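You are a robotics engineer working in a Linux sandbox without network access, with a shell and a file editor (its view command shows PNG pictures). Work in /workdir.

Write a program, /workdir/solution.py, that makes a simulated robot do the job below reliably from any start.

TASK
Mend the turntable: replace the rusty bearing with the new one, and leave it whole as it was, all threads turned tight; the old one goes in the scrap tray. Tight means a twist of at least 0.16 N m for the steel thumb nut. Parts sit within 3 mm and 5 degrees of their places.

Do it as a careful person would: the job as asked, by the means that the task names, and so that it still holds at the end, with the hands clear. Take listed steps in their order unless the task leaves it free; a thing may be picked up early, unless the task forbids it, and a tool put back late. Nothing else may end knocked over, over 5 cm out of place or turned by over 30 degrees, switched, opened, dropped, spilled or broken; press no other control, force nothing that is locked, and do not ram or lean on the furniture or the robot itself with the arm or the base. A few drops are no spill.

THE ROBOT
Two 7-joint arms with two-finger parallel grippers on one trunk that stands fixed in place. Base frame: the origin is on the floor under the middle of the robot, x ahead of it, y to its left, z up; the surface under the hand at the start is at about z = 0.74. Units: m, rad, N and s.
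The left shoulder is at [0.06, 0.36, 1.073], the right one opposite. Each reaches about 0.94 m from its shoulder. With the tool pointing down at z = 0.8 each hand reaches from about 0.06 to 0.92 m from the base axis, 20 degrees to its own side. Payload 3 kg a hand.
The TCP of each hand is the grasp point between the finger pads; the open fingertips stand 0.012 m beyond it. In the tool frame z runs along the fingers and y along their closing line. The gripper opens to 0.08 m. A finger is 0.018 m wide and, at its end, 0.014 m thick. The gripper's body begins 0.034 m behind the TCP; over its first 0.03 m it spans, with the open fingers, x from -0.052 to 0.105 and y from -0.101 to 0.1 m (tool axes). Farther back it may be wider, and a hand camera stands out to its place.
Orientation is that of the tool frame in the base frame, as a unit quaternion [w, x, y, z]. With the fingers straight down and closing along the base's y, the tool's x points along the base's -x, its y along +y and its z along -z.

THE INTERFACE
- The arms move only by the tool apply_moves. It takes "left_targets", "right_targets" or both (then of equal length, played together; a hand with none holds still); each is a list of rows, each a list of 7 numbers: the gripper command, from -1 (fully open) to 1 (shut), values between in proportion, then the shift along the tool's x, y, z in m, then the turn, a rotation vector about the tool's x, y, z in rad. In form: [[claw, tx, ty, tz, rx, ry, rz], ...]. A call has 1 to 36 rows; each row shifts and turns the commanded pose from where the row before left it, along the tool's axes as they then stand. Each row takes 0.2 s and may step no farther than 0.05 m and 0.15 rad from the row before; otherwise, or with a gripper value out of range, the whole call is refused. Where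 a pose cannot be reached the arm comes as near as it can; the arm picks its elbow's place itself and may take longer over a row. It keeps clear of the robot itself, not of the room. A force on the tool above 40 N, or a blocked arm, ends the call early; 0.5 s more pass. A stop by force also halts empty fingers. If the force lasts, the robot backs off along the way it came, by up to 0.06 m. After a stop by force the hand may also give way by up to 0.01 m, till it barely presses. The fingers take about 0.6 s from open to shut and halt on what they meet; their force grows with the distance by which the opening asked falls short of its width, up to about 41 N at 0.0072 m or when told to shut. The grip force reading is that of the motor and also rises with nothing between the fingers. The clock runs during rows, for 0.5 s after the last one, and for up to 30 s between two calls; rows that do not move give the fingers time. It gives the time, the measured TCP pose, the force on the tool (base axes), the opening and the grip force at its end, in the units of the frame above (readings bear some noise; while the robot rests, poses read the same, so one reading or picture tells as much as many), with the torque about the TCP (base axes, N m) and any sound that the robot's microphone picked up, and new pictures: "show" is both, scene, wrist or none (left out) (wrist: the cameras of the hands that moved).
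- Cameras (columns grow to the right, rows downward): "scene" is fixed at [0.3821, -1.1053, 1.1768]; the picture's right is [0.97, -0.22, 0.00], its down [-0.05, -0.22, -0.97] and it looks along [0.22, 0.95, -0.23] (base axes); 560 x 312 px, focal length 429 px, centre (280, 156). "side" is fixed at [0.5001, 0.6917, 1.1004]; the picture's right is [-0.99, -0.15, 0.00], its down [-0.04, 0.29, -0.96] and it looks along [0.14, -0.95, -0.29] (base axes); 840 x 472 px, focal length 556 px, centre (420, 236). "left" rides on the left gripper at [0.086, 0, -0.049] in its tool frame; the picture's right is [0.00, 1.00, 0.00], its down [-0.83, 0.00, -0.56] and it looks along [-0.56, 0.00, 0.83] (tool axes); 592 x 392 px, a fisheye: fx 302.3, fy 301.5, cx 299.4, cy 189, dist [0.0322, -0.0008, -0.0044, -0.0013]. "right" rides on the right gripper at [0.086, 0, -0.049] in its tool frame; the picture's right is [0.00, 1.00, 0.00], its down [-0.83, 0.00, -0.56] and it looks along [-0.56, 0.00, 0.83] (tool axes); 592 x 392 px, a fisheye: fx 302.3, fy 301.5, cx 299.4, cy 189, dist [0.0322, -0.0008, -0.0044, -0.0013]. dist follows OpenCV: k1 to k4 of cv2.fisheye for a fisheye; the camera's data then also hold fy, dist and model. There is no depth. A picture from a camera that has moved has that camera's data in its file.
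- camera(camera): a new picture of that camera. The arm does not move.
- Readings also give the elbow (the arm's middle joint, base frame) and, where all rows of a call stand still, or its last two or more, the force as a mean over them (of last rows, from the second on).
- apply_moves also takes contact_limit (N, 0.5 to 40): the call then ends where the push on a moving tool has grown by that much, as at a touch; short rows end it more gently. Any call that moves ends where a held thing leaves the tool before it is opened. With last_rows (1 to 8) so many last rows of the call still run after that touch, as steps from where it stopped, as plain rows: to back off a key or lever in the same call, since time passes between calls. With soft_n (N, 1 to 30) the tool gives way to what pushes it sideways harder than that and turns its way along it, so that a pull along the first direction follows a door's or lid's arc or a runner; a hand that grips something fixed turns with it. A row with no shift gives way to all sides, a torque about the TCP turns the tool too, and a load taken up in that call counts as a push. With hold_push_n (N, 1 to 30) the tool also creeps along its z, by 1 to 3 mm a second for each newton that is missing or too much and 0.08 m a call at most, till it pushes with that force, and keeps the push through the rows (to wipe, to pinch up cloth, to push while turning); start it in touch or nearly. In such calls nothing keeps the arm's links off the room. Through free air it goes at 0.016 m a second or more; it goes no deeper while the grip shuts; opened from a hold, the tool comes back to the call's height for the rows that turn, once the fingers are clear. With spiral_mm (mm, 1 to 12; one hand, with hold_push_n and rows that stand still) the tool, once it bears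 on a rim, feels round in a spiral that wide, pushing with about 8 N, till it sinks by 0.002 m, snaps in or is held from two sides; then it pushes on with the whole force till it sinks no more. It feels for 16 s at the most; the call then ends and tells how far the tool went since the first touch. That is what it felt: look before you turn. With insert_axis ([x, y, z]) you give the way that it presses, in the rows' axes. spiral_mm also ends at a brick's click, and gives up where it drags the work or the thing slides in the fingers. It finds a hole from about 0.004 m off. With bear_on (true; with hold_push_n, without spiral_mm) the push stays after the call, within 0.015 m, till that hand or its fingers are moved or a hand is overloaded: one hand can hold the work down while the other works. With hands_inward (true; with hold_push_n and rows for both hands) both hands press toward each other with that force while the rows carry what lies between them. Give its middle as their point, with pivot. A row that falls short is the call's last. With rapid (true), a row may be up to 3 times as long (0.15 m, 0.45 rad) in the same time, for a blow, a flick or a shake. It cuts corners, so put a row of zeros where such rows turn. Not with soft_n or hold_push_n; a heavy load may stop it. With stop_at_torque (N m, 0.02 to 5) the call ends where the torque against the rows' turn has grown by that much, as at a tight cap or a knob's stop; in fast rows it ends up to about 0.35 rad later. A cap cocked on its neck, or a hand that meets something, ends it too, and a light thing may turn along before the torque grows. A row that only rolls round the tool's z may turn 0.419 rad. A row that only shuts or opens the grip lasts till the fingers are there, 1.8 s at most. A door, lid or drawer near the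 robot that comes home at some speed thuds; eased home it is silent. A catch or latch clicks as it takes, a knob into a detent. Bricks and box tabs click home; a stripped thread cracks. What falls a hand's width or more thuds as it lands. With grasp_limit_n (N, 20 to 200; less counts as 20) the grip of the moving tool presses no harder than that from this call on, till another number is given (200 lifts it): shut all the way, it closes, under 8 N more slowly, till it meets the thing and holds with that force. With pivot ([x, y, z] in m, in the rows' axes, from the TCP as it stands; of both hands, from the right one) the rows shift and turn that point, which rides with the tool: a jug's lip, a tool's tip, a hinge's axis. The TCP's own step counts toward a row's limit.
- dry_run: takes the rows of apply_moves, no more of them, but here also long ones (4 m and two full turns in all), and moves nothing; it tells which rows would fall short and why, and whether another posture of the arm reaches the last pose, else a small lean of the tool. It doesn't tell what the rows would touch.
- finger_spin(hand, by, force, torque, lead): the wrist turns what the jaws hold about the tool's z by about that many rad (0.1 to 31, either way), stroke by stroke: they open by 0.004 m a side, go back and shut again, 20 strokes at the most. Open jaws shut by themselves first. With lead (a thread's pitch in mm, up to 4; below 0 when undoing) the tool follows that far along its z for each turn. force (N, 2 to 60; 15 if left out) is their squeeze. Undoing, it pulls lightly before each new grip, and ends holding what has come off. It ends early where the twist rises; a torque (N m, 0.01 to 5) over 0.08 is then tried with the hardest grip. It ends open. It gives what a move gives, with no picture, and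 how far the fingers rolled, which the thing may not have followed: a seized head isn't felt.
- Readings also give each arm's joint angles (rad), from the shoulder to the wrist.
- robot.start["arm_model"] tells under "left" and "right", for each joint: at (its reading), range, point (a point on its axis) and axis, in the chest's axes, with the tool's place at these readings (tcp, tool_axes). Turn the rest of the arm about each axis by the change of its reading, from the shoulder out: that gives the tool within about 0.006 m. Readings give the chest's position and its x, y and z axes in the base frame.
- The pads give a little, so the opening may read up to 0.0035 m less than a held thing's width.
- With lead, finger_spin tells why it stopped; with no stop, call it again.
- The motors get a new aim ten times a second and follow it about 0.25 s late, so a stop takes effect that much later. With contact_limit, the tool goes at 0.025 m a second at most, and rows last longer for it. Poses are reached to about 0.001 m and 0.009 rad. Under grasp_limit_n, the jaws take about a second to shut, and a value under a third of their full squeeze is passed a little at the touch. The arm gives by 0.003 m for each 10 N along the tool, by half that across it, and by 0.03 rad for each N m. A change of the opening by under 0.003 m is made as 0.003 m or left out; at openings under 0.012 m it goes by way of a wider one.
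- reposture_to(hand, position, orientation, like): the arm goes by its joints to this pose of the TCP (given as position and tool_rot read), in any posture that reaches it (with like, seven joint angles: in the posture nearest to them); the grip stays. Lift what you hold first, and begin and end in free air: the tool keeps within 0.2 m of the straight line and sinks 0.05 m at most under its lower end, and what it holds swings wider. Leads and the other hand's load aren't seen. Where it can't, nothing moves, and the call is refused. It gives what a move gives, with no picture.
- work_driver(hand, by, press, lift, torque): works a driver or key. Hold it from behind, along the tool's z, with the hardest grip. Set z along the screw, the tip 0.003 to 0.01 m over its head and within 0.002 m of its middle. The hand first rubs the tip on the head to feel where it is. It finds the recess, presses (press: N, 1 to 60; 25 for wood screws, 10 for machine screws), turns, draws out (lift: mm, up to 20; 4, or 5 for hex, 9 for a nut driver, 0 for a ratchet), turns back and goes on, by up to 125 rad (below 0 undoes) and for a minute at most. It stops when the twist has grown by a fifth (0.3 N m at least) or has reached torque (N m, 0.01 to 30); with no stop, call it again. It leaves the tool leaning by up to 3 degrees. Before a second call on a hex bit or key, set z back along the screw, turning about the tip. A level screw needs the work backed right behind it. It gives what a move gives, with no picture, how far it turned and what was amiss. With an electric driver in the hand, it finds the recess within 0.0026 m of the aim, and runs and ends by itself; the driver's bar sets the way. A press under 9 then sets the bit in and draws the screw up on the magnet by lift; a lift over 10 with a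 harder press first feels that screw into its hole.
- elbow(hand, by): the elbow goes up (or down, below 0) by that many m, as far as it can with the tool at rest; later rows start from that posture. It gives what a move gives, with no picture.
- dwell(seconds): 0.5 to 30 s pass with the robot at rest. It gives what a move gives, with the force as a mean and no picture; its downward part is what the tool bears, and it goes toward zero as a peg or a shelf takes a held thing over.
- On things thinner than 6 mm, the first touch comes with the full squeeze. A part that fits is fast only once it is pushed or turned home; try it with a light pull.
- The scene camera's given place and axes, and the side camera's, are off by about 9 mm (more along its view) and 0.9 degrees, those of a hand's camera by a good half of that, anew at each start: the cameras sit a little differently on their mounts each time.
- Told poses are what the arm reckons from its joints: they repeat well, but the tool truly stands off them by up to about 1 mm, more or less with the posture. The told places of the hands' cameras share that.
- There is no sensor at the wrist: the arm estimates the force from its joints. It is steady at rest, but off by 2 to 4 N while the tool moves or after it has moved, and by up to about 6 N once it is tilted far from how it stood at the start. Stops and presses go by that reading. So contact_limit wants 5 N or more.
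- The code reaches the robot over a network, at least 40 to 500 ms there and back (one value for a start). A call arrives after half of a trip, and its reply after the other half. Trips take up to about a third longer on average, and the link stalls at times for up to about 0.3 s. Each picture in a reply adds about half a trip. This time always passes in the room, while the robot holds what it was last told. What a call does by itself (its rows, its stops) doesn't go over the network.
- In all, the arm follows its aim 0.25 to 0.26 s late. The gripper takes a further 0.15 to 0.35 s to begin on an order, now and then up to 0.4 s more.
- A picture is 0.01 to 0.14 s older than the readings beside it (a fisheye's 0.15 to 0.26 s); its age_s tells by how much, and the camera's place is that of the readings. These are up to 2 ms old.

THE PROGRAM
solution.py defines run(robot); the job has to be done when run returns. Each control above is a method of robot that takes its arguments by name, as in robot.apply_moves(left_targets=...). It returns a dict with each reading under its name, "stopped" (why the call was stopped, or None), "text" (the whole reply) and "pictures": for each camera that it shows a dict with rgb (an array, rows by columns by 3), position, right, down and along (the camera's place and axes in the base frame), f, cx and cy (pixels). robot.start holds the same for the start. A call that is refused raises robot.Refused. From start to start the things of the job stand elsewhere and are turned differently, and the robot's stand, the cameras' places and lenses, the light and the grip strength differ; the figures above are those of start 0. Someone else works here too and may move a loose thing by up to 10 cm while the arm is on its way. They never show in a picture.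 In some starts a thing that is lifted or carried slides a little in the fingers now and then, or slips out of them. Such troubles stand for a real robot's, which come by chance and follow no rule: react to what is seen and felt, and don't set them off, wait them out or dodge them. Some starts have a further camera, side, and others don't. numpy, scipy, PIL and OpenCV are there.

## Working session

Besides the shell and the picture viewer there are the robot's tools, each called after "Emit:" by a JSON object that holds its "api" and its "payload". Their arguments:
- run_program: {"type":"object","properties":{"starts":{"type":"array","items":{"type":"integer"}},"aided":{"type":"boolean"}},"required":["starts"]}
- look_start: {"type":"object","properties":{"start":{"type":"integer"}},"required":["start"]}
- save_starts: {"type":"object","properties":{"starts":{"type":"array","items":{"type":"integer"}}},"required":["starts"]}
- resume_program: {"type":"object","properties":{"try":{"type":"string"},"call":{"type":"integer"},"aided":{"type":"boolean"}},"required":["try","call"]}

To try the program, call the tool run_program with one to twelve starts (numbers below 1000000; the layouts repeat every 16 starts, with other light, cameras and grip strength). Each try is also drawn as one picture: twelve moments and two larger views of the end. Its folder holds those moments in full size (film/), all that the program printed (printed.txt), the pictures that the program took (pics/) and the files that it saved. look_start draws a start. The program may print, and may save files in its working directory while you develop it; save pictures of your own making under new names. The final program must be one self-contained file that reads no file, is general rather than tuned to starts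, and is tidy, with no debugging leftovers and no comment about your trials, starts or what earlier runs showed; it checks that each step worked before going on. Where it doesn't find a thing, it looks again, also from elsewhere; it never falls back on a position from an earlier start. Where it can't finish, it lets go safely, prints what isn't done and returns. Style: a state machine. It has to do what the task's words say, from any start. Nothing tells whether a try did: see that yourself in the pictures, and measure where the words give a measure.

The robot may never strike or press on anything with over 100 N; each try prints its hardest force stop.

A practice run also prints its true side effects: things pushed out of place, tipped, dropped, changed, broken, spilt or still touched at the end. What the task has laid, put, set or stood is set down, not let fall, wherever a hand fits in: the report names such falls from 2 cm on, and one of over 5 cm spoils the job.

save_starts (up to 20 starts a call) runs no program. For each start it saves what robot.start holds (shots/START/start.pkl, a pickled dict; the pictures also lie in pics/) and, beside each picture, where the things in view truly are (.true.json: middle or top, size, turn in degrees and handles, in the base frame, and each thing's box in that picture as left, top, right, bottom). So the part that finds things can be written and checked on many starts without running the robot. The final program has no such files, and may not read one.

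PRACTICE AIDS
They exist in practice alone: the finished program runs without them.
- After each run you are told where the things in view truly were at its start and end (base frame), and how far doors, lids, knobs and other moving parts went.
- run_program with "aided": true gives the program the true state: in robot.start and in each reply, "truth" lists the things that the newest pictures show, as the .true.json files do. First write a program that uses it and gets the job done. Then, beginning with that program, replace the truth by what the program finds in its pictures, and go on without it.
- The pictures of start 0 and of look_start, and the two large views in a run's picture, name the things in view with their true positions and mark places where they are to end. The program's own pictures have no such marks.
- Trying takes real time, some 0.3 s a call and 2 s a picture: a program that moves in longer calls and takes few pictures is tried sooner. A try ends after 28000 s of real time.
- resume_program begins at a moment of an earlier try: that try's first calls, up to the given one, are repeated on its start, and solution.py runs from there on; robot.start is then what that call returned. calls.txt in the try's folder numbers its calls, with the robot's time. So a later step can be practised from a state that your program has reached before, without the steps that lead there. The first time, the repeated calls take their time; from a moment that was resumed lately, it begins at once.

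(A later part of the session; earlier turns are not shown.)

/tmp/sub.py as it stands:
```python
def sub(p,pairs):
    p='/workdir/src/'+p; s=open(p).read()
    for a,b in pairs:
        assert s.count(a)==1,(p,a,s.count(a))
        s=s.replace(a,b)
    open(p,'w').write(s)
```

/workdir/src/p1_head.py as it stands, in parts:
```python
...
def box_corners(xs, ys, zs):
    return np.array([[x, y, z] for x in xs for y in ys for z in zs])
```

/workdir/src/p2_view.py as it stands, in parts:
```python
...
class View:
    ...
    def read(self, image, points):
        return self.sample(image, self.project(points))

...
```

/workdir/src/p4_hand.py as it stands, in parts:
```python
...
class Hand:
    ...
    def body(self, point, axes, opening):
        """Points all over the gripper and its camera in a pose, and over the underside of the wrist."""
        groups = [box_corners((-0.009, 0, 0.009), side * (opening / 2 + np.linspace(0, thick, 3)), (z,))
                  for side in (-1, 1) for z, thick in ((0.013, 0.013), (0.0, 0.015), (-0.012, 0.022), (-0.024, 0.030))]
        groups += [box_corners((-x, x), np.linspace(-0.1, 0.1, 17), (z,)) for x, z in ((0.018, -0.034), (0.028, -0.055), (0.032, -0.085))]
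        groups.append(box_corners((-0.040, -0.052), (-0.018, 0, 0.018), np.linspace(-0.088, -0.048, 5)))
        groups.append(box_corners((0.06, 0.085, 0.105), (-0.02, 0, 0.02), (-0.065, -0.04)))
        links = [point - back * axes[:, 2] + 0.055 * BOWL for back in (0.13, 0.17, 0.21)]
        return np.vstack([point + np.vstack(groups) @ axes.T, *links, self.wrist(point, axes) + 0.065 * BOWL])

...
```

```bash
cd /workdir; cat src/p2_view.py src/p3_parts.py | head -c 29500
```

```text
# ---------------------------------------------------------------------------------------------- pictures

class View:
    """A picture of a hand's fisheye camera, with the geometry that maps the room into it."""

    def __init__(self, picture, tcp, tool_axes, opening, mount):
        self.told_origin = np.array(picture["position"])
        self.told_axes = np.array([picture["right"], picture["down"], picture["along"]]).T
        self.focal = np.array([picture["f"], picture["fy"]])
        self.middle = np.array([picture["cx"], picture["cy"]])
        self.distortion = np.r_[np.array(picture["dist"])[::-1], 1.0]
        self.remount(mount)
        rgb = picture["rgb"].astype(np.float32)
        dimmest = rgb.min(axis=2)
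        white = np.median(rgb[dimmest >= np.percentile(dimmest, 65)], axis=0)
        self.rgb = blur(rgb / np.maximum(white, 1), 0.7)
        self.visible = np.zeros(dimmest.shape, np.float32)
        self.visible[3:-3, 3:-3] = 1
        for side in (-1, 1):
            pad = box_corners((-0.010, 0.010), side * (opening / 2 + np.array([0.001, 0.016])), (-0.012, 0.013))
            shank = box_corners((-0.012, 0.012), side * (opening / 2 + np.array([0.006, 0.034])), (-0.036, -0.008))
            for corners in (pad, shank):
                self.cover(self.visible, tcp + corners @ tool_axes.T)

    def remount(self, mount):
        """Correct the told place of the camera by a shift and a turn in its own axes."""
        self.origin = self.told_origin + self.told_axes @ mount[:3]
        self.axes = self.told_axes @ Rotation.from_rotvec(mount[3:]).as_matrix()

    def project(self, points):
        local = (points - self.origin) @ self.axes
        across = np.maximum(np.hypot(local[..., 0], local[..., 1]), 1e-9)
        angle = np.minimum(np.arctan2(across, local[..., 2]), 1.5)
        scale = angle * np.polyval(self.distortion, angle ** 2) / across
        return self.middle + self.focal * local[..., :2] * scale[..., None]

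    def cover(self, mask, points):
        """Clear the part of a mask that a convex body with these corners hides."""
        hull = cv2.convexHull(np.round(self.project(points)).astype(np.int32))
        cv2.fillConvexPoly(mask, hull, 0)
        cv2.polylines(mask, [hull], True, 0, 5)

    @staticmethod
    def sample(image, pixels):
        """Values of an image at an array of pixel positions; 0 outside of it."""
        flat = pixels.reshape(-1, 2).astype(np.float32)
        grid = np.resize(flat, (len(flat) // 1024 + 1, 1024, 2))
        values = cv2.remap(image, grid, None, cv2.INTER_LINEAR).reshape(-1, *image.shape[2:])
        return values[:len(flat)].reshape(pixels.shape[:-1] + image.shape[2:])

    def read(self, image, points):
        return self.sample(image, self.project(points))

    def likeness(self, colour):
        """How well each pixel fits a named colour, from 0 to 1."""
        light = self.rgb.max(axis=2)
        red, green, blue = np.moveaxis(self.rgb, 2, 0) / (light + 0.05)
        grey = ramp(np.ptp(self.rgb, axis=2) / (light + 0.05), 0.22, 0.13)
        tests = {
            "red": lambda: ramp(red - np.maximum(green, blue), 0.38, 0.50),
            "green": lambda: ramp(green - np.maximum(red, blue), 0.12, 0.25),
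            "blue": lambda: ramp(blue - np.maximum(red, green), 0.15, 0.28),
            "brown": lambda: ramp(red - green, 0.05, 0.14) * ramp(red - green, 0.52, 0.42) * ramp(green - blue, -0.03, 0.02),
            "brass": lambda: ramp(green - blue, 0.25, 0.38) * ramp(red - green, 0.02, 0.10),
            "tan": lambda: ramp(green - blue, 0.08, 0.14) * ramp(red - green, 0.22, 0.16) * ramp(red - green, 0.0, 0.04),
            "slate": lambda: ramp(light, 0.82, 0.70) * ramp(blue - red, 0.42, 0.32) * ramp(np.maximum(red, green) - blue, 0.12, 0.05),
            "black": lambda: grey * ramp(light, 0.55, 0.42),
            "pale": lambda: ramp(np.ptp(self.rgb, axis=2) / (light + 0.05), 0.45, 0.30) * ramp(light, 0.28, 0.40),
            "white": lambda: grey * ramp(light, 0.55, 0.70),
        }
        return (tests[colour]() * self.visible).astype(np.float32)

    def edges(self, points, along, outward, reach, visible, rising=False):
        """Look for the edge nearest to each point of an outline, up to reach pixels to either side.

        Returns the edges' pixels, their normals in the picture and their weights.
        With rising, only edges that get brighter outward count.
        """
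        pixels = self.project(points)
        normals = (self.project(points + 1e-4 * along) - pixels)[:, ::-1] * [1, -1]
        normals /= np.linalg.norm(normals, axis=1)[:, None] + 1e-12
        normals[np.sum(normals * (self.project(points + 1e-4 * outward) - pixels), axis=1) < 0] *= -1
        steps = np.arange(-reach - 1, reach + 1.01, 0.5)
        lines = pixels[:, None] + steps[:, None] * normals[:, None]
        profile = self.sample(self.rgb, lines)
        slope = profile[:, 2:] - profile[:, :-2]
        strength = np.maximum(slope.mean(axis=2), 0) if rising else np.sqrt((slope ** 2).mean(axis=2))
        best = 1 + np.argmax((strength * (1 - 0.5 * (steps[1:-1] / (reach + 1)) ** 2))[:, 1:-1], axis=1)
        before, peak, after = (strength[np.arange(len(best)), best + k] for k in (-1, 0, 1))
        offset = steps[best + 1] + np.clip(0.25 * (after - before) / (2 * peak - before - after + 1e-6), -0.5, 0.5)
        weights = ramp(peak, 0.01, 0.05) * (peak >= np.maximum(before, after)) * (self.sample(visible, lines).min(axis=1) > 0.9)
        return pixels + offset[:, None] * normals, normals, weights


def level_grid(centre, half, step, z):
    """A square grid of points on a level plane, indexed by x, then y."""
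    span = np.arange(-round(half / step), round(half / step) + 1) * step
    x, y = np.meshgrid(centre[0] + span, centre[1] + span, indexing="ij")
    return np.stack([x, y, np.full_like(x, z)], axis=-1)


def peaks(score, grid, least, apart):
    """The points of a grid where a score is highest for so many cells around, the best first."""
    chosen = (score >= cv2.dilate(score, np.ones((2 * apart + 1,) * 2))) & (score > least)
    return grid[chosen][np.argsort(-score[chosen])]


def blur(image, width):
    return cv2.GaussianBlur(image, (0, 0), width)


def grain(image, visible, scale=1.0):
    """Cosine and sine of twice the direction in which an image changes, fading where it hardly does."""
    first, second = np.gradient(image, axis=(0, 1))
    power = (first ** 2 + second ** 2).mean(axis=2) + (0.012 * scale) ** 2
    weight = cv2.erode(visible, np.ones((3, 3))) / power
    return np.dstack([(first ** 2 - second ** 2).mean(axis=2) * weight, (2 * first * second).mean(axis=2) * weight]).astype(np.float32)


def misfit(view, points, edges):
    """Weighted distances, in pixels, from outline points to the edges that were found for them."""
    pixels, normals, weights = edges
    return weights * np.sum((view.project(points) - pixels) * normals, axis=1)


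def best_rectangle(fits, grid, size, margin, corner_marks=None, marks_at=None):
    """Pose (x, y, yaw) and score of the rectangle that best holds a patch in a map of fitting colour."""
    step = grid[1, 0, 0] - grid[0, 0, 0]
    offsets = level_grid((0, 0), np.hypot(*size) / 2 + 2 * margin, step, 0)
    best = (None, -np.inf)
    for yaw in np.arange(0, np.pi, np.pi / 36):
        local = np.abs(offsets @ heading(np.array([yaw, yaw + np.pi / 2])).T)
        beyond = (local - size / 2).max(axis=2)
        inside, around = beyond < 0, (beyond > margin / 2) & (beyond < 1.5 * margin)
        score = cv2.filter2D(fits, -1, (inside / inside.sum() - around / around.sum()).astype(np.float32))
        if corner_marks is not None:
            near = np.linalg.norm(local - marks_at, axis=2) < 1.5 * step
            score += cv2.filter2D(corner_marks, -1, (near / near.sum()).astype(np.float32))
        index = np.unravel_index(score.argmax(), score.shape)
        if score[index] > best[1]:
            best = (np.r_[grid[index][:2], yaw], float(score[index]))
    return best


# ---------------------------------------------------------------------------------------------- the base

SCREWS = box_corners((-0.049, 0.049), (-0.0338, 0.0338), (BASE_TOP + 0.001,))


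def placed(points, pose):
    """Points given in the base's own axes, with the base at the pose (x, y, yaw)."""
    return Rotation.from_rotvec(UP * pose[2]).apply(points) + at_height(pose, 0)


def spot_base(view, centre, half):
    """Rough pose and score of the base: a dark rectangle with a bright screw in each corner."""
    grid = level_grid(centre, half + 0.1, 0.002, BASE_TOP)
    slate = view.read(view.likeness("slate"), grid)
    light = view.read(view.rgb.mean(axis=2), grid)
    ring = (np.abs(np.linalg.norm(level_grid((0, 0), 0.008, 0.002, 0), axis=2) - 0.006) < 0.001).astype(np.uint8)
    surround = cv2.dilate(light, ring)
    dots = ramp(light / (surround + 0.02), 1.03, 1.25) * (surround < 0.75)
    return best_rectangle(slate, grid, BASE_SIZE, 0.012, cv2.dilate(dots, np.ones((5, 5))), SCREWS[-1, :2])


def find_screw(view, point, visible):
    """Middle of the bright screw head near a point, or None where it is hidden."""
    offsets = level_grid((0, 0), 0.007, 0.00035, 0)
    radius = np.linalg.norm(offsets, axis=2)
    ring, disc = (radius > 0.005) & (radius < 0.0065), radius < 0.0046
    for _ in range(5):
        light = view.read(view.rgb, point + offsets).mean(axis=2)
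        ground = np.median(light[ring]) + 0.02
        head = ramp(light / ground, 1.1, 1.5) * disc
        if head.sum() < 20:
            return None
        point = point + np.tensordot(head, offsets, 2) / head.sum()
    bare = ground < 0.7 and np.percentile(light[ring], 95) < 1.35 * ground
    return point if bare and view.read(visible, point + offsets[disc]).min() > 0.9 else None


class BaseSighting:
    """The screws and the upper edges of the base, as measured in one view around a supposed pose."""

    def __init__(self, view, pose, hiding=()):
        self.view = view
        visible = view.visible.copy()
        for body in hiding:
            view.cover(visible, body)
        seen = [find_screw(view, screw, visible) for screw in placed(SCREWS, pose)]
        self.screws = SCREWS[[point is not None for point in seen]]
        self.screw_pixels = view.project(np.array([point for point in seen if point is not None]).reshape(-1, 3))
        outward = heading(np.repeat(np.arange(4) * np.pi / 2, 16))
        along = np.cross(UP, outward) * np.tile(np.linspace(-0.42, 0.42, 16), 4)[:, None]
        self.rim = (outward / 2 + along) * np.r_[BASE_SIZE + 0.0002, 0] + UP * BASE_TOP
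        rim, outward = placed(self.rim, pose), placed(outward, (0, 0, pose[2]))
        pixels, normals, weights = view.edges(rim, np.cross(UP, outward), outward, 3, visible, rising=True)
        self.edges = pixels, normals, weights * (np.sum((rim - view.origin) * outward, axis=1) > 0.002)

    def errors(self, pose, edge_weight):
        """Misfits in pixels, were the base at this pose."""
        return np.r_[(self.view.project(placed(self.screws, pose)) - self.screw_pixels).ravel(),
                     edge_weight * misfit(self.view, placed(self.rim, pose), self.edges)]

    def support(self, pose):
        """Number of screws, plus that of whole sides' worth of edge points, that agree with this pose."""
        errors = np.abs(self.errors(pose, 1.0))
        screws, edges = errors[:2 * len(self.screws)].reshape(-1, 2), errors[2 * len(self.screws):]
        return float(np.sum(screws.max(axis=1) < 2.5) + np.sum((edges < 1.5) & (self.edges[2] > 0.9)) / 16)


def fit_base(view, pose, hiding=()):
    """Refine the base's pose in a view; returns it with its support."""
    for edge_weight in (0.05, 0.4, 0.4):
        start, sighting = pose, BaseSighting(view, pose, hiding)
        pose = least_squares(lambda new: np.r_[sighting.errors(new, edge_weight), (new - start) * [50, 50, 5]],
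                             start, loss="soft_l1", f_scale=0.3, x_scale=[1e-3, 1e-3, 1e-2]).x
    return pose, sighting.support(pose)


def fit_mount(views, poses):
    """The camera's true mounting and the base's pose that best explain several views of the base."""
    spread = np.array([0.005] * 3 + [0.010] * 3)

    def errors(unknowns):
        for view in views:
            view.remount(unknowns[:6])
        return np.concatenate([0.3 * unknowns[:6] / spread] + [each.errors(unknowns[6:], edge_weight) for each in sightings])

    unknowns = np.r_[np.zeros(6), poses[0]]
    for edge_weight in (0.05, 0.2, 0.4):
        sightings = [BaseSighting(view, pose) for view, pose in zip(views, poses)]
        unknowns = least_squares(errors, unknowns, loss="soft_l1", f_scale=0.3, x_scale=np.r_[spread, 1e-3, 1e-3, 1e-2]).x
        poses = [unknowns[6:]] * len(views)
        errors(unknowns)
    return unknowns[:6], unknowns[6:], min(each.support(unknowns[6:]) for each in sightings)


# ---------------------------------------------------------------------------------------------- parts and trays

Pose = namedtuple("Pose", "centre axis")


def circle(axis, count):
    """Unit vectors all round an axis."""
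    first = np.cross(axis, UP if abs(axis[2]) < 0.9 else heading(0.0))
    first /= np.linalg.norm(first)
    angles = np.arange(count)[:, None] * 2 * np.pi / count
    return np.cos(angles) * first + np.sin(angles) * np.cross(axis, first)


def cylinder(centre, diameter, height, axis=UP):
    """Points on both rims of a cylinder."""
    rim = centre + circle(axis, 24) * diameter / 2
    return np.vstack([rim - axis * height / 2, rim + axis * height / 2])


def stand(part, axis):
    """Height of a part's middle over its lowest point."""
    return (part.diameter * np.hypot(axis[0], axis[1]) + part.height * abs(axis[2])) / 2


def silhouette(centre, axis, eye, diameter, height, bevel=0.0):
    """Points, tangents and outward directions of the silhouette of a cylinder, the rim's points first."""
    sight, radius, out = eye - centre, diameter / 2, circle(axis, 48)
    ends = np.where(out @ sight > radius, -1.0, 1.0) * np.copysign(1.0, sight @ axis)
    tip = np.abs(out @ sight) > abs(axis @ sight)
    inset, drop = (bevel * ((ends > 0) & corner)[:, None] for corner in (tip, ~tip))
    rim = centre + out * (radius - inset) + axis * (ends[:, None] * height / 2 - drop)
    pieces = [(rim, np.cross(axis, out), out + axis * (ends * tip)[:, None])]
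    across = np.cross(axis, sight) / np.linalg.norm(sight)
    count = int(15 * np.linalg.norm(across) * (height - bevel) / diameter)
    levels = ((np.arange(count)[:, None] + 0.5) / max(count, 1)) * (height - bevel) - height / 2
    for side in (across, -across) if count else ():
        side = np.tile(side / np.linalg.norm(side), (count, 1))
        pieces.append((centre + side * radius + levels * axis, np.tile(axis, (count, 1)), side))
    return [np.vstack(each) for each in zip(*pieces)]


def part_outline(part, pose, eye):
    """The same for a whole part, with its boss and the near rim of its bore where they show."""
    (centre, axis), (boss_diameter, boss_height) = pose, part.boss
    facing, out = (eye - centre) @ axis, circle(axis, 24)
    pieces = [silhouette(centre + axis * boss_height / 2, axis, eye, part.diameter, part.height - boss_height, part.bevel)]
    if boss_height:
        boss = silhouette(centre - axis * (part.height - boss_height) / 2, axis, eye, boss_diameter, boss_height)
        under = centre - axis * (part.height / 2 - boss_height)
        crossing = boss[0] + np.outer((under - boss[0]) @ axis / max(facing, 1e-6), eye - centre)
        shows = (facing < 0) | (np.linalg.norm(crossing - under, axis=1) > part.diameter / 2)
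        pieces.append([each[shows] for each in boss])
    if facing < 0 or not part.bevel:
        pieces.append((centre + out * part.bore / 2 + axis * np.copysign(part.height / 2, facing), np.cross(axis, out), out))
    return [np.vstack(each) for each in zip(*pieces)]


def fit_part(views, part, pose, rise=1e-6, tilt=1e-6):
    """Refine a part's pose on its outline, and tell the share of it that agrees; height and axis may be off by rise and tilt."""
    spread, start = np.array([0.01, 0.01, rise, tilt, tilt, tilt]), pose.centre

    def errors(step):
        turn = Rotation.from_rotvec(step[3:]).as_matrix()
        moved = [pose.centre + step[:3] + (points - pose.centre) @ turn.T for points, _, _ in outlines]
        return np.concatenate([*map(misfit, views, moved, edges), (step + np.r_[pose.centre - start, 0, 0, 0]) / spread])

    for reach in (4, 2, 2):
        outlines = [part_outline(part, pose, view.origin) for view in views]
        edges = [view.edges(*outline, reach, view.visible) for view, outline in zip(views, outlines)]
        result = least_squares(errors, np.zeros(6), bounds=(-2 * spread, 2 * spread), loss="cauchy", f_scale=reach / 3, x_scale=spread / 10)
        pose = Pose(pose.centre + result.x[:3], Rotation.from_rotvec(result.x[3:]).apply(pose.axis))
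    weights = np.concatenate([each[2] for each in edges])
    in_sight = sum(np.sum(view.read(view.visible, outline[0]) > 0.9) for view, outline in zip(views, outlines))
    return pose, float(weights @ (np.abs(result.fun[:-6]) < 1.3 * weights) / max(in_sight, 16))


def face_colours(view, part, top, visible):
    """How well the rings round the middle of a level face have the part's colours, from 0 to 1."""
    rings = [(top + circle(UP, 36) * radius, view.likeness(colour) * visible) for radius, colour in part.rings]
    return min(view.read(fits, ring).sum() / max(view.read(visible, ring).sum(), 8) for ring, fits in rings)


def resemblance(view, part, centre):
    """How much a place looks like the part lying flat: by its colours, its dark bore and its contrast with the ground."""
    top, out = centre + UP * part.height / 2, circle(UP, 36)
    face, *ground = (top + out * (part.diameter / 2 + beyond) for beyond in (-0.003, 0.002, 0.007))
    seen = view.read(view.visible, face) * view.read(view.visible, ground[1])
    contrast = ramp(np.abs(view.read(view.rgb, face) - view.read(view.rgb, np.array(ground))).max(axis=(0, 2)), 0.03, 0.08)
    score = face_colours(view, part, top, view.visible) * (contrast @ seen) / max(seen.sum(), 24)
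    middle, rest = (np.median(view.read(view.rgb, points).max(axis=1)) for points in (top + out * part.bore / 5, face))
    return float(score * (ramp(middle / rest, 0.6, 0.8) if part.bevel else ramp(middle, 0.62, 0.48)))


def spot_part(view, part, centre, half, floor):
    """The likeliest places of a part that lies flat at this height, by its rims and its colour."""
    pixel = np.linalg.norm(view.origin - at_height(centre, floor)) / view.focal[0]
    step = max(pixel, 0.0005)
    grid = level_grid(centre, half + part.diameter / 2, step, floor + part.height)
    straight, slanted = np.moveaxis(grain(view.read(view.rgb, grid), view.read(view.visible, grid), step / pixel), 2, 0)
    offsets = level_grid((0, 0), part.diameter / 2 + 2 * step, step, 0)
    radius, twice = np.linalg.norm(offsets, axis=2), 2 * np.arctan2(offsets[..., 1], offsets[..., 0])

    def mean(field, kernel, factor=1.0):
        return cv2.filter2D(field.astype(np.float32), -1, (factor * kernel / kernel.sum()).astype(np.float32))

    rims = [np.exp(-((radius - size / 2) / step) ** 2) for size in (part.diameter, part.bore)[:1 if part.bevel else 2]]
    score = np.mean([mean(straight, rim, np.cos(twice)) + mean(slanted, rim, np.sin(twice)) for rim in rims], axis=0)
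    size, colour = part.rings[0]
    score *= ramp(mean(view.read(view.likeness(colour), grid), np.exp(-((radius - size) / step) ** 2)), 0.1, 0.5)
    score *= np.abs(grid[..., :2] - centre[:2]).max(axis=2) <= half
    return peaks(score, grid, 0.15, 3)[:4] - UP * part.height / 2


def find_part(view, part, centre, half, floor):
    """All that looks like this part lying flat near a place, as (pose, score), the best first."""
    fits = [fit_part([view], part, Pose(place, UP)) for place in spot_part(view, part, centre, half, floor)]
    enough = (0.5, 0.75) if part.bevel else (0.1, 0.3)
    return sorted([(pose, resemblance(view, part, pose.centre) * ramp(share, *enough)) for pose, share in fits], key=lambda fit: -fit[1])


def traces(view, part, centre, half):
    """Places, the best first, where a part may lie in any way: a patch of its colour or, if it is pale, a hole or a knot of edges."""
    grid = level_grid(centre, half, 0.001, TABLE + 0.015)
    colour, visible = part.rings[0][1], view.read(view.visible, grid)
    fits, size = view.read(view.likeness(colour), grid), 1000 * part.diameter / 4
    if colour not in ("pale", "white"):
        return peaks((blur(fits, size) - blur(fits, 3 * size)) * visible, grid, 0.2, 12)
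    rgb = view.read(view.rgb, grid)
    edges = grain(rgb, visible, 0.002 * view.focal[0] / np.linalg.norm(view.origin - at_height(centre, TABLE)))
    busy, light = np.linalg.norm(edges, axis=2), rgb.max(axis=2)
    knot = blur(busy, 7) - np.linalg.norm(blur(edges, 7), axis=2) - blur(busy, 20)
    hole = blur(1 - light / (cv2.morphologyEx(light, cv2.MORPH_CLOSE, np.ones((17, 17))) + 0.01), 2.5)
    return peaks((knot + hole) * ramp(blur(fits, 7), 0.4, 0.7) * visible, grid, 0.3, 12)


def looks_like_top(view, part, end, axis):
    """Above 0 where an end of a part shows no boss and, if its top is closed, no hole either."""
    if part.bevel:
        middle, rim = (np.median(view.read(view.rgb, end + circle(axis, 12) * radius).max(axis=1))
                       for radius in (part.bore / 6, (part.bore + part.diameter) / 4))
        return middle / (rim + 0.01) - 0.75
    radii = part.boss[0] / 2 + np.linspace(-0.002, 0.003, 7)
    light = view.read(view.rgb, end + circle(axis, 24) * radii[:, None, None]).mean(axis=2)
    roughness = np.percentile(np.abs(np.diff(light, 2, axis=0)).max(axis=0), 80) / (np.median(light) + 0.01)
    return 0.037 - min(roughness, 0.07)


def right_way_round(views, part, pose):
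    """The pose with the axis pointing to the part's top; where both ends are alike, to the higher one."""
    centre, axis = pose
    vote = axis[2]
    if part.bevel or part.boss[1]:
        facings = [(view.origin - centre) @ axis for view in views]
        vote = sum(facing * looks_like_top(view, part, centre + axis * np.copysign(part.height / 2, facing), axis)
                   for view, facing in zip(views, facings))
    return Pose(centre, axis * np.copysign(1, vote))


def grain_lines(part, pose, eye):
    """Points and directions of the lines that a part shows: its outline and, on bare steel, the streaks along its side."""
    points, along, _ = part_outline(part, pose, eye)
    out = circle(pose.axis, 72)
    out = out[(out @ (eye - pose.centre) > np.linalg.norm(eye - pose.centre) / 2) & (part is NUT)]
    return np.vstack([points, pose.centre + out * part.diameter / 2 + pose.axis * part.boss[1] / 2]), np.vstack([along, np.tile(pose.axis, (len(out), 1))])


def stands_free(part, pose):
    """Whether a part rests on an end or on its side, on the table or on the base, without leaning on anything."""
    foot = pose.centre[2] - stand(part, pose.axis)
    return min(abs(foot - TABLE - 0.001), abs(foot - BASE_TOP)) < 0.0045 and not 0.25 < abs(pose.axis[2]) < 0.97


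def find_fallen(views, part, trace, highest):
    """Pose and score of a part that lies in any way, up to so high, near the line of sight to a trace in the first view.

    Bare steel hardly stands out from the mat: for it, soft shadows are filtered out and poses that need no prop are favoured.
    """
    steel = part is NUT
    colours = [np.max([view.likeness(colour) for _, colour in part.rings], axis=0) for view in views]
    grains = [blur(grain(view.rgb - steel * blur(view.rgb, 3), view.visible, 0.7 if steel else 1.0), 1.0) for view in views]
    maps = [np.dstack([each, colour, view.visible]) for each, colour, view in zip(grains, colours, views)]

    def scores(pose, shifts):
        total = 0
        for view, image in zip(views, maps):
            points, along = grain_lines(part, pose, view.origin)
            step = view.project(points + 1e-4 * along) - view.project(points)
            twice, length = 2 * np.arctan2(step[:, 1], step[:, 0]), np.linalg.norm(step, axis=1)
            offsets = (view.project(pose.centre + shifts) - view.project(pose.centre))[:, None]
            rim = view.sample(image, view.project(points) + offsets)
            body = view.sample(image, view.project(pose.centre + 0.75 * (points[:48:2] - pose.centre)) + offsets)
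            lined_up = np.maximum(rim[..., 0] * np.cos(twice) - rim[..., 1] * np.sin(twice), 0 if steel else -1) @ length
            coloured = ramp(body[..., 2].sum(axis=1) / (body[..., 3].sum(axis=1) + 1), 0.2, 0.7)
            total += coloured * lined_up / np.maximum(rim[..., 3] @ length, 0.7 * length.sum())
        return total / len(views) + 0.1 * (steel and stands_free(part, pose))

    tilts = np.radians(np.arange(0, 181 if part.bevel else 91, 22.5))
    axes = [UP * np.cos(tilt) + out * np.sin(tilt) for tilt in tilts for out in circle(UP, max(1, round(16 * np.sin(tilt))))]
    shifts = level_grid((0, 0), 0.004 + part.diameter / 6, 0.0015, 0).reshape(-1, 3)
    guesses = []
    for axis, floor in product(axes, np.arange(TABLE, highest + 0.004, 0.008)):
        rise = floor + stand(part, axis) - trace[2]
        pose = Pose(trace + (views[0].origin - trace) * rise / (views[0].origin[2] - trace[2]), axis)
        rated = scores(pose, shifts)
        guesses.append((rated.max(), Pose(pose.centre + shifts[rated.argmax()], axis)))
    poses = [fit_part(views, part, pose, 0.01, 0.3)[0] for _, pose in sorted(guesses, key=lambda guess: -guess[0])[:12]]
    pose, score = max([(pose, float(scores(pose, np.zeros((1, 3)))[0])) for pose in poses], key=lambda fit: fit[1])
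    return fit_part(views, part, right_way_round(views, part, pose), 0.01, 0.3)[0], score


def find_tray(view, colour, centre, half):
    """Pose (x, y, yaw) of the tray of this colour, or None."""
    grid = level_grid(centre, half + TRAY_WIDTH, 0.002, TRAY_RIM - 0.002)
    pose, score = best_rectangle(view.read(view.likeness(colour), grid), grid, np.full(2, TRAY_WIDTH), 0.006)
    return pose if score > 0.55 else None
```

```bash
cd /workdir; cat dev/wrap.py; cat /tmp/g3.py; cat /tmp/sub.py; cat dev/e12.py
```

```text
# ---- practice recorder (not part of the final program)
import pickle as _pk, traceback as _tb, sys as _sys
class _Rec:
    def __init__(s, robot):
        s._r=robot; s.start=robot.start; s.Refused=robot.Refused; s.log=[]; s.truth={}; s.tag=''; s.clock=0; s.job=None; s.lines=[]
        s._note('start',{},robot.start)
    def _note(s,name,k,r):
        for t in r.get('truth') or []: s.truth[t['name']]=t
        e={a:b for a,b in r.items() if a!='pictures'}
        e['pictures']={c:{**{a:b for a,b in p.items() if a!='rgb'},'png':cv2.imencode('.png',p['rgb'][:,:,::-1])[1]} for c,p in (r.get('pictures') or {}).items()}
        f=_sys._getframe(2); names=[]
        while f is not None and f.f_code.co_name!='run': names.append(f.f_code.co_name); f=f.f_back
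        tag='/'.join(n for n in names[::-1] if n not in('look','send','<lambda>'))
        j=s.job
        if j is not None:
            e['job']=dict(held=j.held and j.held.name,stack=[p.name for p in j.stack],base=j.base,trays=dict(j.trays),loose={p.name:tuple(v) for p,v in j.loose.items()},mount={h.name:h.mount for h in j.hands},point={h.name:h.point for h in j.hands})
        s.log.append((name,k,e,tag)); s.clock=r.get('clock',s.clock)
        ex=[x[:150] for x in r.get('text','').split('\n') if ('heard' in x or 'left the tool' in x or 'out of reach' in x or '40 N' in x or 'slid' in x or 'blocked' in x or 'spiral' in x)]
        if ex: _say('       #%d t=%.0f %s %s'%(len(s.log)-1,s.clock,tag,ex))
    def __getattr__(s,name):
        f=getattr(s._r,name)
        def call(**k):
            if len(s.log)>globals().get('MAXCALLS',900): raise RuntimeError('too many calls')
            r=f(**k); s._note(name,k,r); return r
        return call
_print=print
def _say(*a):
    REC.lines.append(' '.join(map(str,a)))
def print(*a):
    t=' '.join(map(str,a))
    if not t.startswith(' '): t='#%d t=%.0f %s'%(len(REC.log)-1,REC.clock,t); _print(t[:170])
    _say(t)
def run(robot):
    global REC
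    REC=_Rec(robot)
    try:
        REC.job=Job(REC)
        if 'PREPARE' in globals(): PREPARE(REC.job)
        REC.job.run()
    except Exception: print(_tb.format_exc()[-160:]); _say(_tb.format_exc())
    finally:
        _pk.dump(REC.log,open('log.pkl','wb')); open('notes.txt','w').write('\n'.join(REC.lines)+'\n')
exec(open('/workdir/dev/drops.py').read())
log=load('027_start12'); j=log[26][2]['job']
class R: start=log[0][2]; Refused=Exception
job=Job(R); job.base=j['base']; job.trays=j['trays']
for i in (25,26,28):
    h=job.hands[0]; h.reply=log[i][2]; h.resync()
    P=h.body(h.point,h.axes,0.044); print(i,h.point,h.angle(),log[i][2]['left_ft_torque'],log[i][2]['left_contact_force'],log[i][2]['left_joint angles'])
    for b in job.blocks():
        a=block_distance(b,P)
        if b.hollow and block_distance(b,h.point)<0: a=-a-TRAY_WALL
        d=np.maximum(a,P[:,2]-b.top); k=d.argmin()
        if d[k]<0.025: print('   ',b.radius,b.top,b.hollow,round(d[k]*1e3,1),((P[k]-h.point)@h.axes*1e3).round())
    for z in (0.871,): print('   top in tool axes',((at_height(job.base,z)-h.point)@h.axes*1e3).round(), 'wrist',((h.wrist(h.point,h.axes)-h.point)@h.axes*1e3).round())
    print('   platter',((at_height(job.base,0.828)-h.point)@h.axes*1e3).round())
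print(log[26][2]['text'])
def sub(p,pairs):
    p='/workdir/src/'+p; s=open(p).read()
    for a,b in pairs:
        assert s.count(a)==1,(p,a,s.count(a))
        s=s.replace(a,b)
    open(p,'w').write(s)

def PREPARE(job):
    rng=np.random.default_rng(int(abs(job.hands[0].point.sum())*1e6)%100000+SEED)
    count=Counter(); plan={}
    def wrap(hand):
        plain=hand.play
        def play(rows,**options):
            moving=len(rows)>2 and np.abs(np.array(rows)[:,1:4]).sum()>0.03 and 'hold_push_n' not in options
            part=job.held
            if part is not None and moving and job.release_lean is None and count[part]<1 and count['all']<MAXDROPS and rng.random()<CHANCE.get(part.name,CHANCE['else']):
                k=rng.integers(2,len(rows)+1)
                if (hand.point[2]<0.80 and 'park' in REC.log[-1][3]) or (part is NUT and 'contact_limit' in options): return plain(rows,**options)
                rows=[list(r) for r in rows[:k]]
                for r in rows[-3:]: r[0]=1-(part.diameter+0.004)/0.04
                plain(rows,**options); plain([[1-(part.diameter+0.004)/0.04,0,0,0,0,0,0]]); plain([[1,0,0,0,0,0,0]]); hand.resync()
                count[part]+=1; count['all']+=1
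                raise Setback('induced drop of %s at %s'%(part.name,hand.point.round(3)))
            return plain(rows,**options)
        hand.play=play
    for hand in job.hands: wrap(hand)
    plain=job.sight_fallen
    def sight_fallen(part,point):
        r=plain(part,point); t=REC.truth[part.name]; print('        truly',t['centre'],t['tilt']); return r
    job.sight_fallen=sight_fallen
SEED=2; MAXDROPS=2; MAXCALLS=620; CHANCE={'steel thumb nut':0.9,'brass sleeve':0.1,'else':0.07}
```

```bash
cd /workdir; cp -r src /tmp/src_027; python3 - <<'E'
exec(open('/tmp/sub.py').read())
sub('p4_hand.py',[("""        groups.append(box_corners((0.06, 0.085, 0.105), (-0.02, 0, 0.02), (-0.065, -0.04)))
""","""        groups.append(box_corners((0.06, 0.085, 0.105), (-0.02, 0, 0.02), (-0.065, -0.04)))
        groups.append(box_corners((-0.03, 0.03), np.linspace(0.04, 0.1, 6), np.linspace(-0.17, -0.1, 6)))
""")])
E
./build.sh; python3 /tmp/g3.py; cat /tmp/g1.py
```

```text
25 [0.7  0.16 0.78] 1.2986293440243601 [-0.18, 0.11, 0.16] [0.5, -0.7, 2.7] [0.398, 0.827, 0.065, 1.667, -1.148, 0.934, -0.85]
    0 0.772 False 22.8 [-18.  62. -34.]
    0.009 0.871 False -1.1 [ -30.   88. -142.]
    0.024 0.798 False 23.0 [-32.  75. -85.]
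    0.029 0.828 False 7.8 [ -30.   88. -100.]
    0.014 0.839 False 13.0 [ -30.   88. -114.]
    0.0145 0.854 False 2.7 [ -30.   88. -128.]
    0.008 0.871 False -0.1 [ -30.   88. -142.]
    0 0.756 True 15.2 [ -9. -35.  13.]
   top in tool axes [ -29.   84. -153.] wrist [  10.  -87. -210.]
   platter [ -59.   84. -122.]
26 [0.7  0.16 0.77] 1.2956148744490343 [-0.32, 0.11, 0.04] [1.1, 0.1, 2.9] [0.396, 0.855, 0.059, 1.656, -1.157, 0.911, -0.831]
    0 0.772 False 15.6 [-52.  18. -78.]
    0.009 0.871 False -5.2 [ -30.   88. -156.]
    0.024 0.798 False 21.0 [ -30.   64. -100.]
    0.011 0.8160000000000001 False 15.9 [ -30.   88. -114.]
    0.029 0.828 False 1.1 [ -30.   76. -114.]
    0.014 0.839 False 3.2 [ -30.   88. -128.]
    0.0145 0.854 False -4.8 [ -30.   88. -142.]
    0.008 0.871 False -4.2 [ -30.   88. -156.]
    0 0.756 True 9.1 [  9. -35.  13.]
   top in tool axes [ -20.   85. -163.] wrist [  12.  -87. -210.]
   platter [ -50.   85. -132.]
28 [0.7  0.16 0.77] 1.296818828489124 [-0.56, 0.28, 0.19] [1.0, 2.1, 5.6] [0.398, 0.853, 0.058, 1.656, -1.159, 0.908, -0.829]
    0 0.772 False 16.0 [-52.  18. -78.]
    0.009 0.871 False -5.0 [ -30.   88. -156.]
    0.024 0.798 False 21.3 [-32.  87. -85.]
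    0.011 0.8160000000000001 False 15.5 [ -30.   88. -114.]
    0.029 0.828 False 1.7 [ -30.   76. -114.]
    0.014 0.839 False 2.8 [ -30.   88. -128.]
    0.0145 0.854 False -4.1 [ -30.   88. -142.]
    0.008 0.871 False -4.0 [ -30.   88. -156.]
    0 0.756 True 9.0 [  9. -35.  13.]
   top in tool axes [ -20.   85. -162.] wrist [  12.  -87. -210.]
   platter [ -50.   85. -131.]
clock: 44.4
left_position: [0.7008, 0.1579, 0.7683]
left_tool_rot: [-0.177, 0.814, 0.441, 0.335]
left_contact_force: [1.1, 0.1, 2.9]
left_ft_torque: [-0.32, 0.11, 0.04]
left_opening: 0.0439
left_grasp_force: 0.1
left_joint angles: [0.396, 0.855, 0.059, 1.656, -1.157, 0.911, -0.831]
left_elbow: [0.328, 0.2431, 1.2178]
right_position: [0.3997, -0.5198, 1.1201]
right_tool_rot: [0.001, 0.258, 0.966, -0.002]
right_contact_force: [0.4, 1.0, 0.0]
right_ft_torque: [-0.16, -0.02, -0.09]
right_opening: 0.0799
right_grasp_force: 0.0
right_joint angles: [-0.253, -0.579, -0.161, 2.498, -0.098, 1.218, 0.168]
right_elbow: [-0.0452, -0.347, 1.382]
left joints allow a turn about the tool's z of: [2.793, -4.014]
chest position: [0.0002, 0.0001, 1.073]
chest axes: [[1.0, 0.0, 0.0], [0.0, 1.0, -0.0001], [0.0, 0.0001, 1.0]]
stopped in row 5 (left hand): the force on the tool changed by as much as was asked; the commanded pose now lies on the row's line, as far along as the tool got
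exec(open('/workdir/dev/drops.py').read())
log=load('024_start12'); j=log[215][2]['job']
class R: start=log[0][2]; Refused=Exception
job=Job(R); job.base=j['base']; job.trays=j['trays']; job.stack=[]
V=[sv(s,j['mount'][s['cam']]) for s in shots(log) if s['i'] and s['tag'].startswith('survey')]
job.floor=Floor(V,job.base,job.blocks())
import builtins
def print(*a):
    global LAST; LAST=a
T=job.trays['green']
for u in (15,18,20,22,24,26,28):
    row=[]
    for v in (15,18,20,22,24,26,28):
        if v>u: break
        c=at_height(T,0.75)+heading(T[2])*u*-1e-3+heading(T[2]+np.pi/2)*v*-1e-3
        r0=job.approach(job.hands[0],c+UP*0.013,0.044,NEW)[1]
        try: job.best_grasp(NEW,Pose(c,UP)); r=LAST[-1]
        except Setback: r=-9
        row.append('%5.1f/%5.1f'%(r0*1e3,r))
    builtins.print(u,*row)
```

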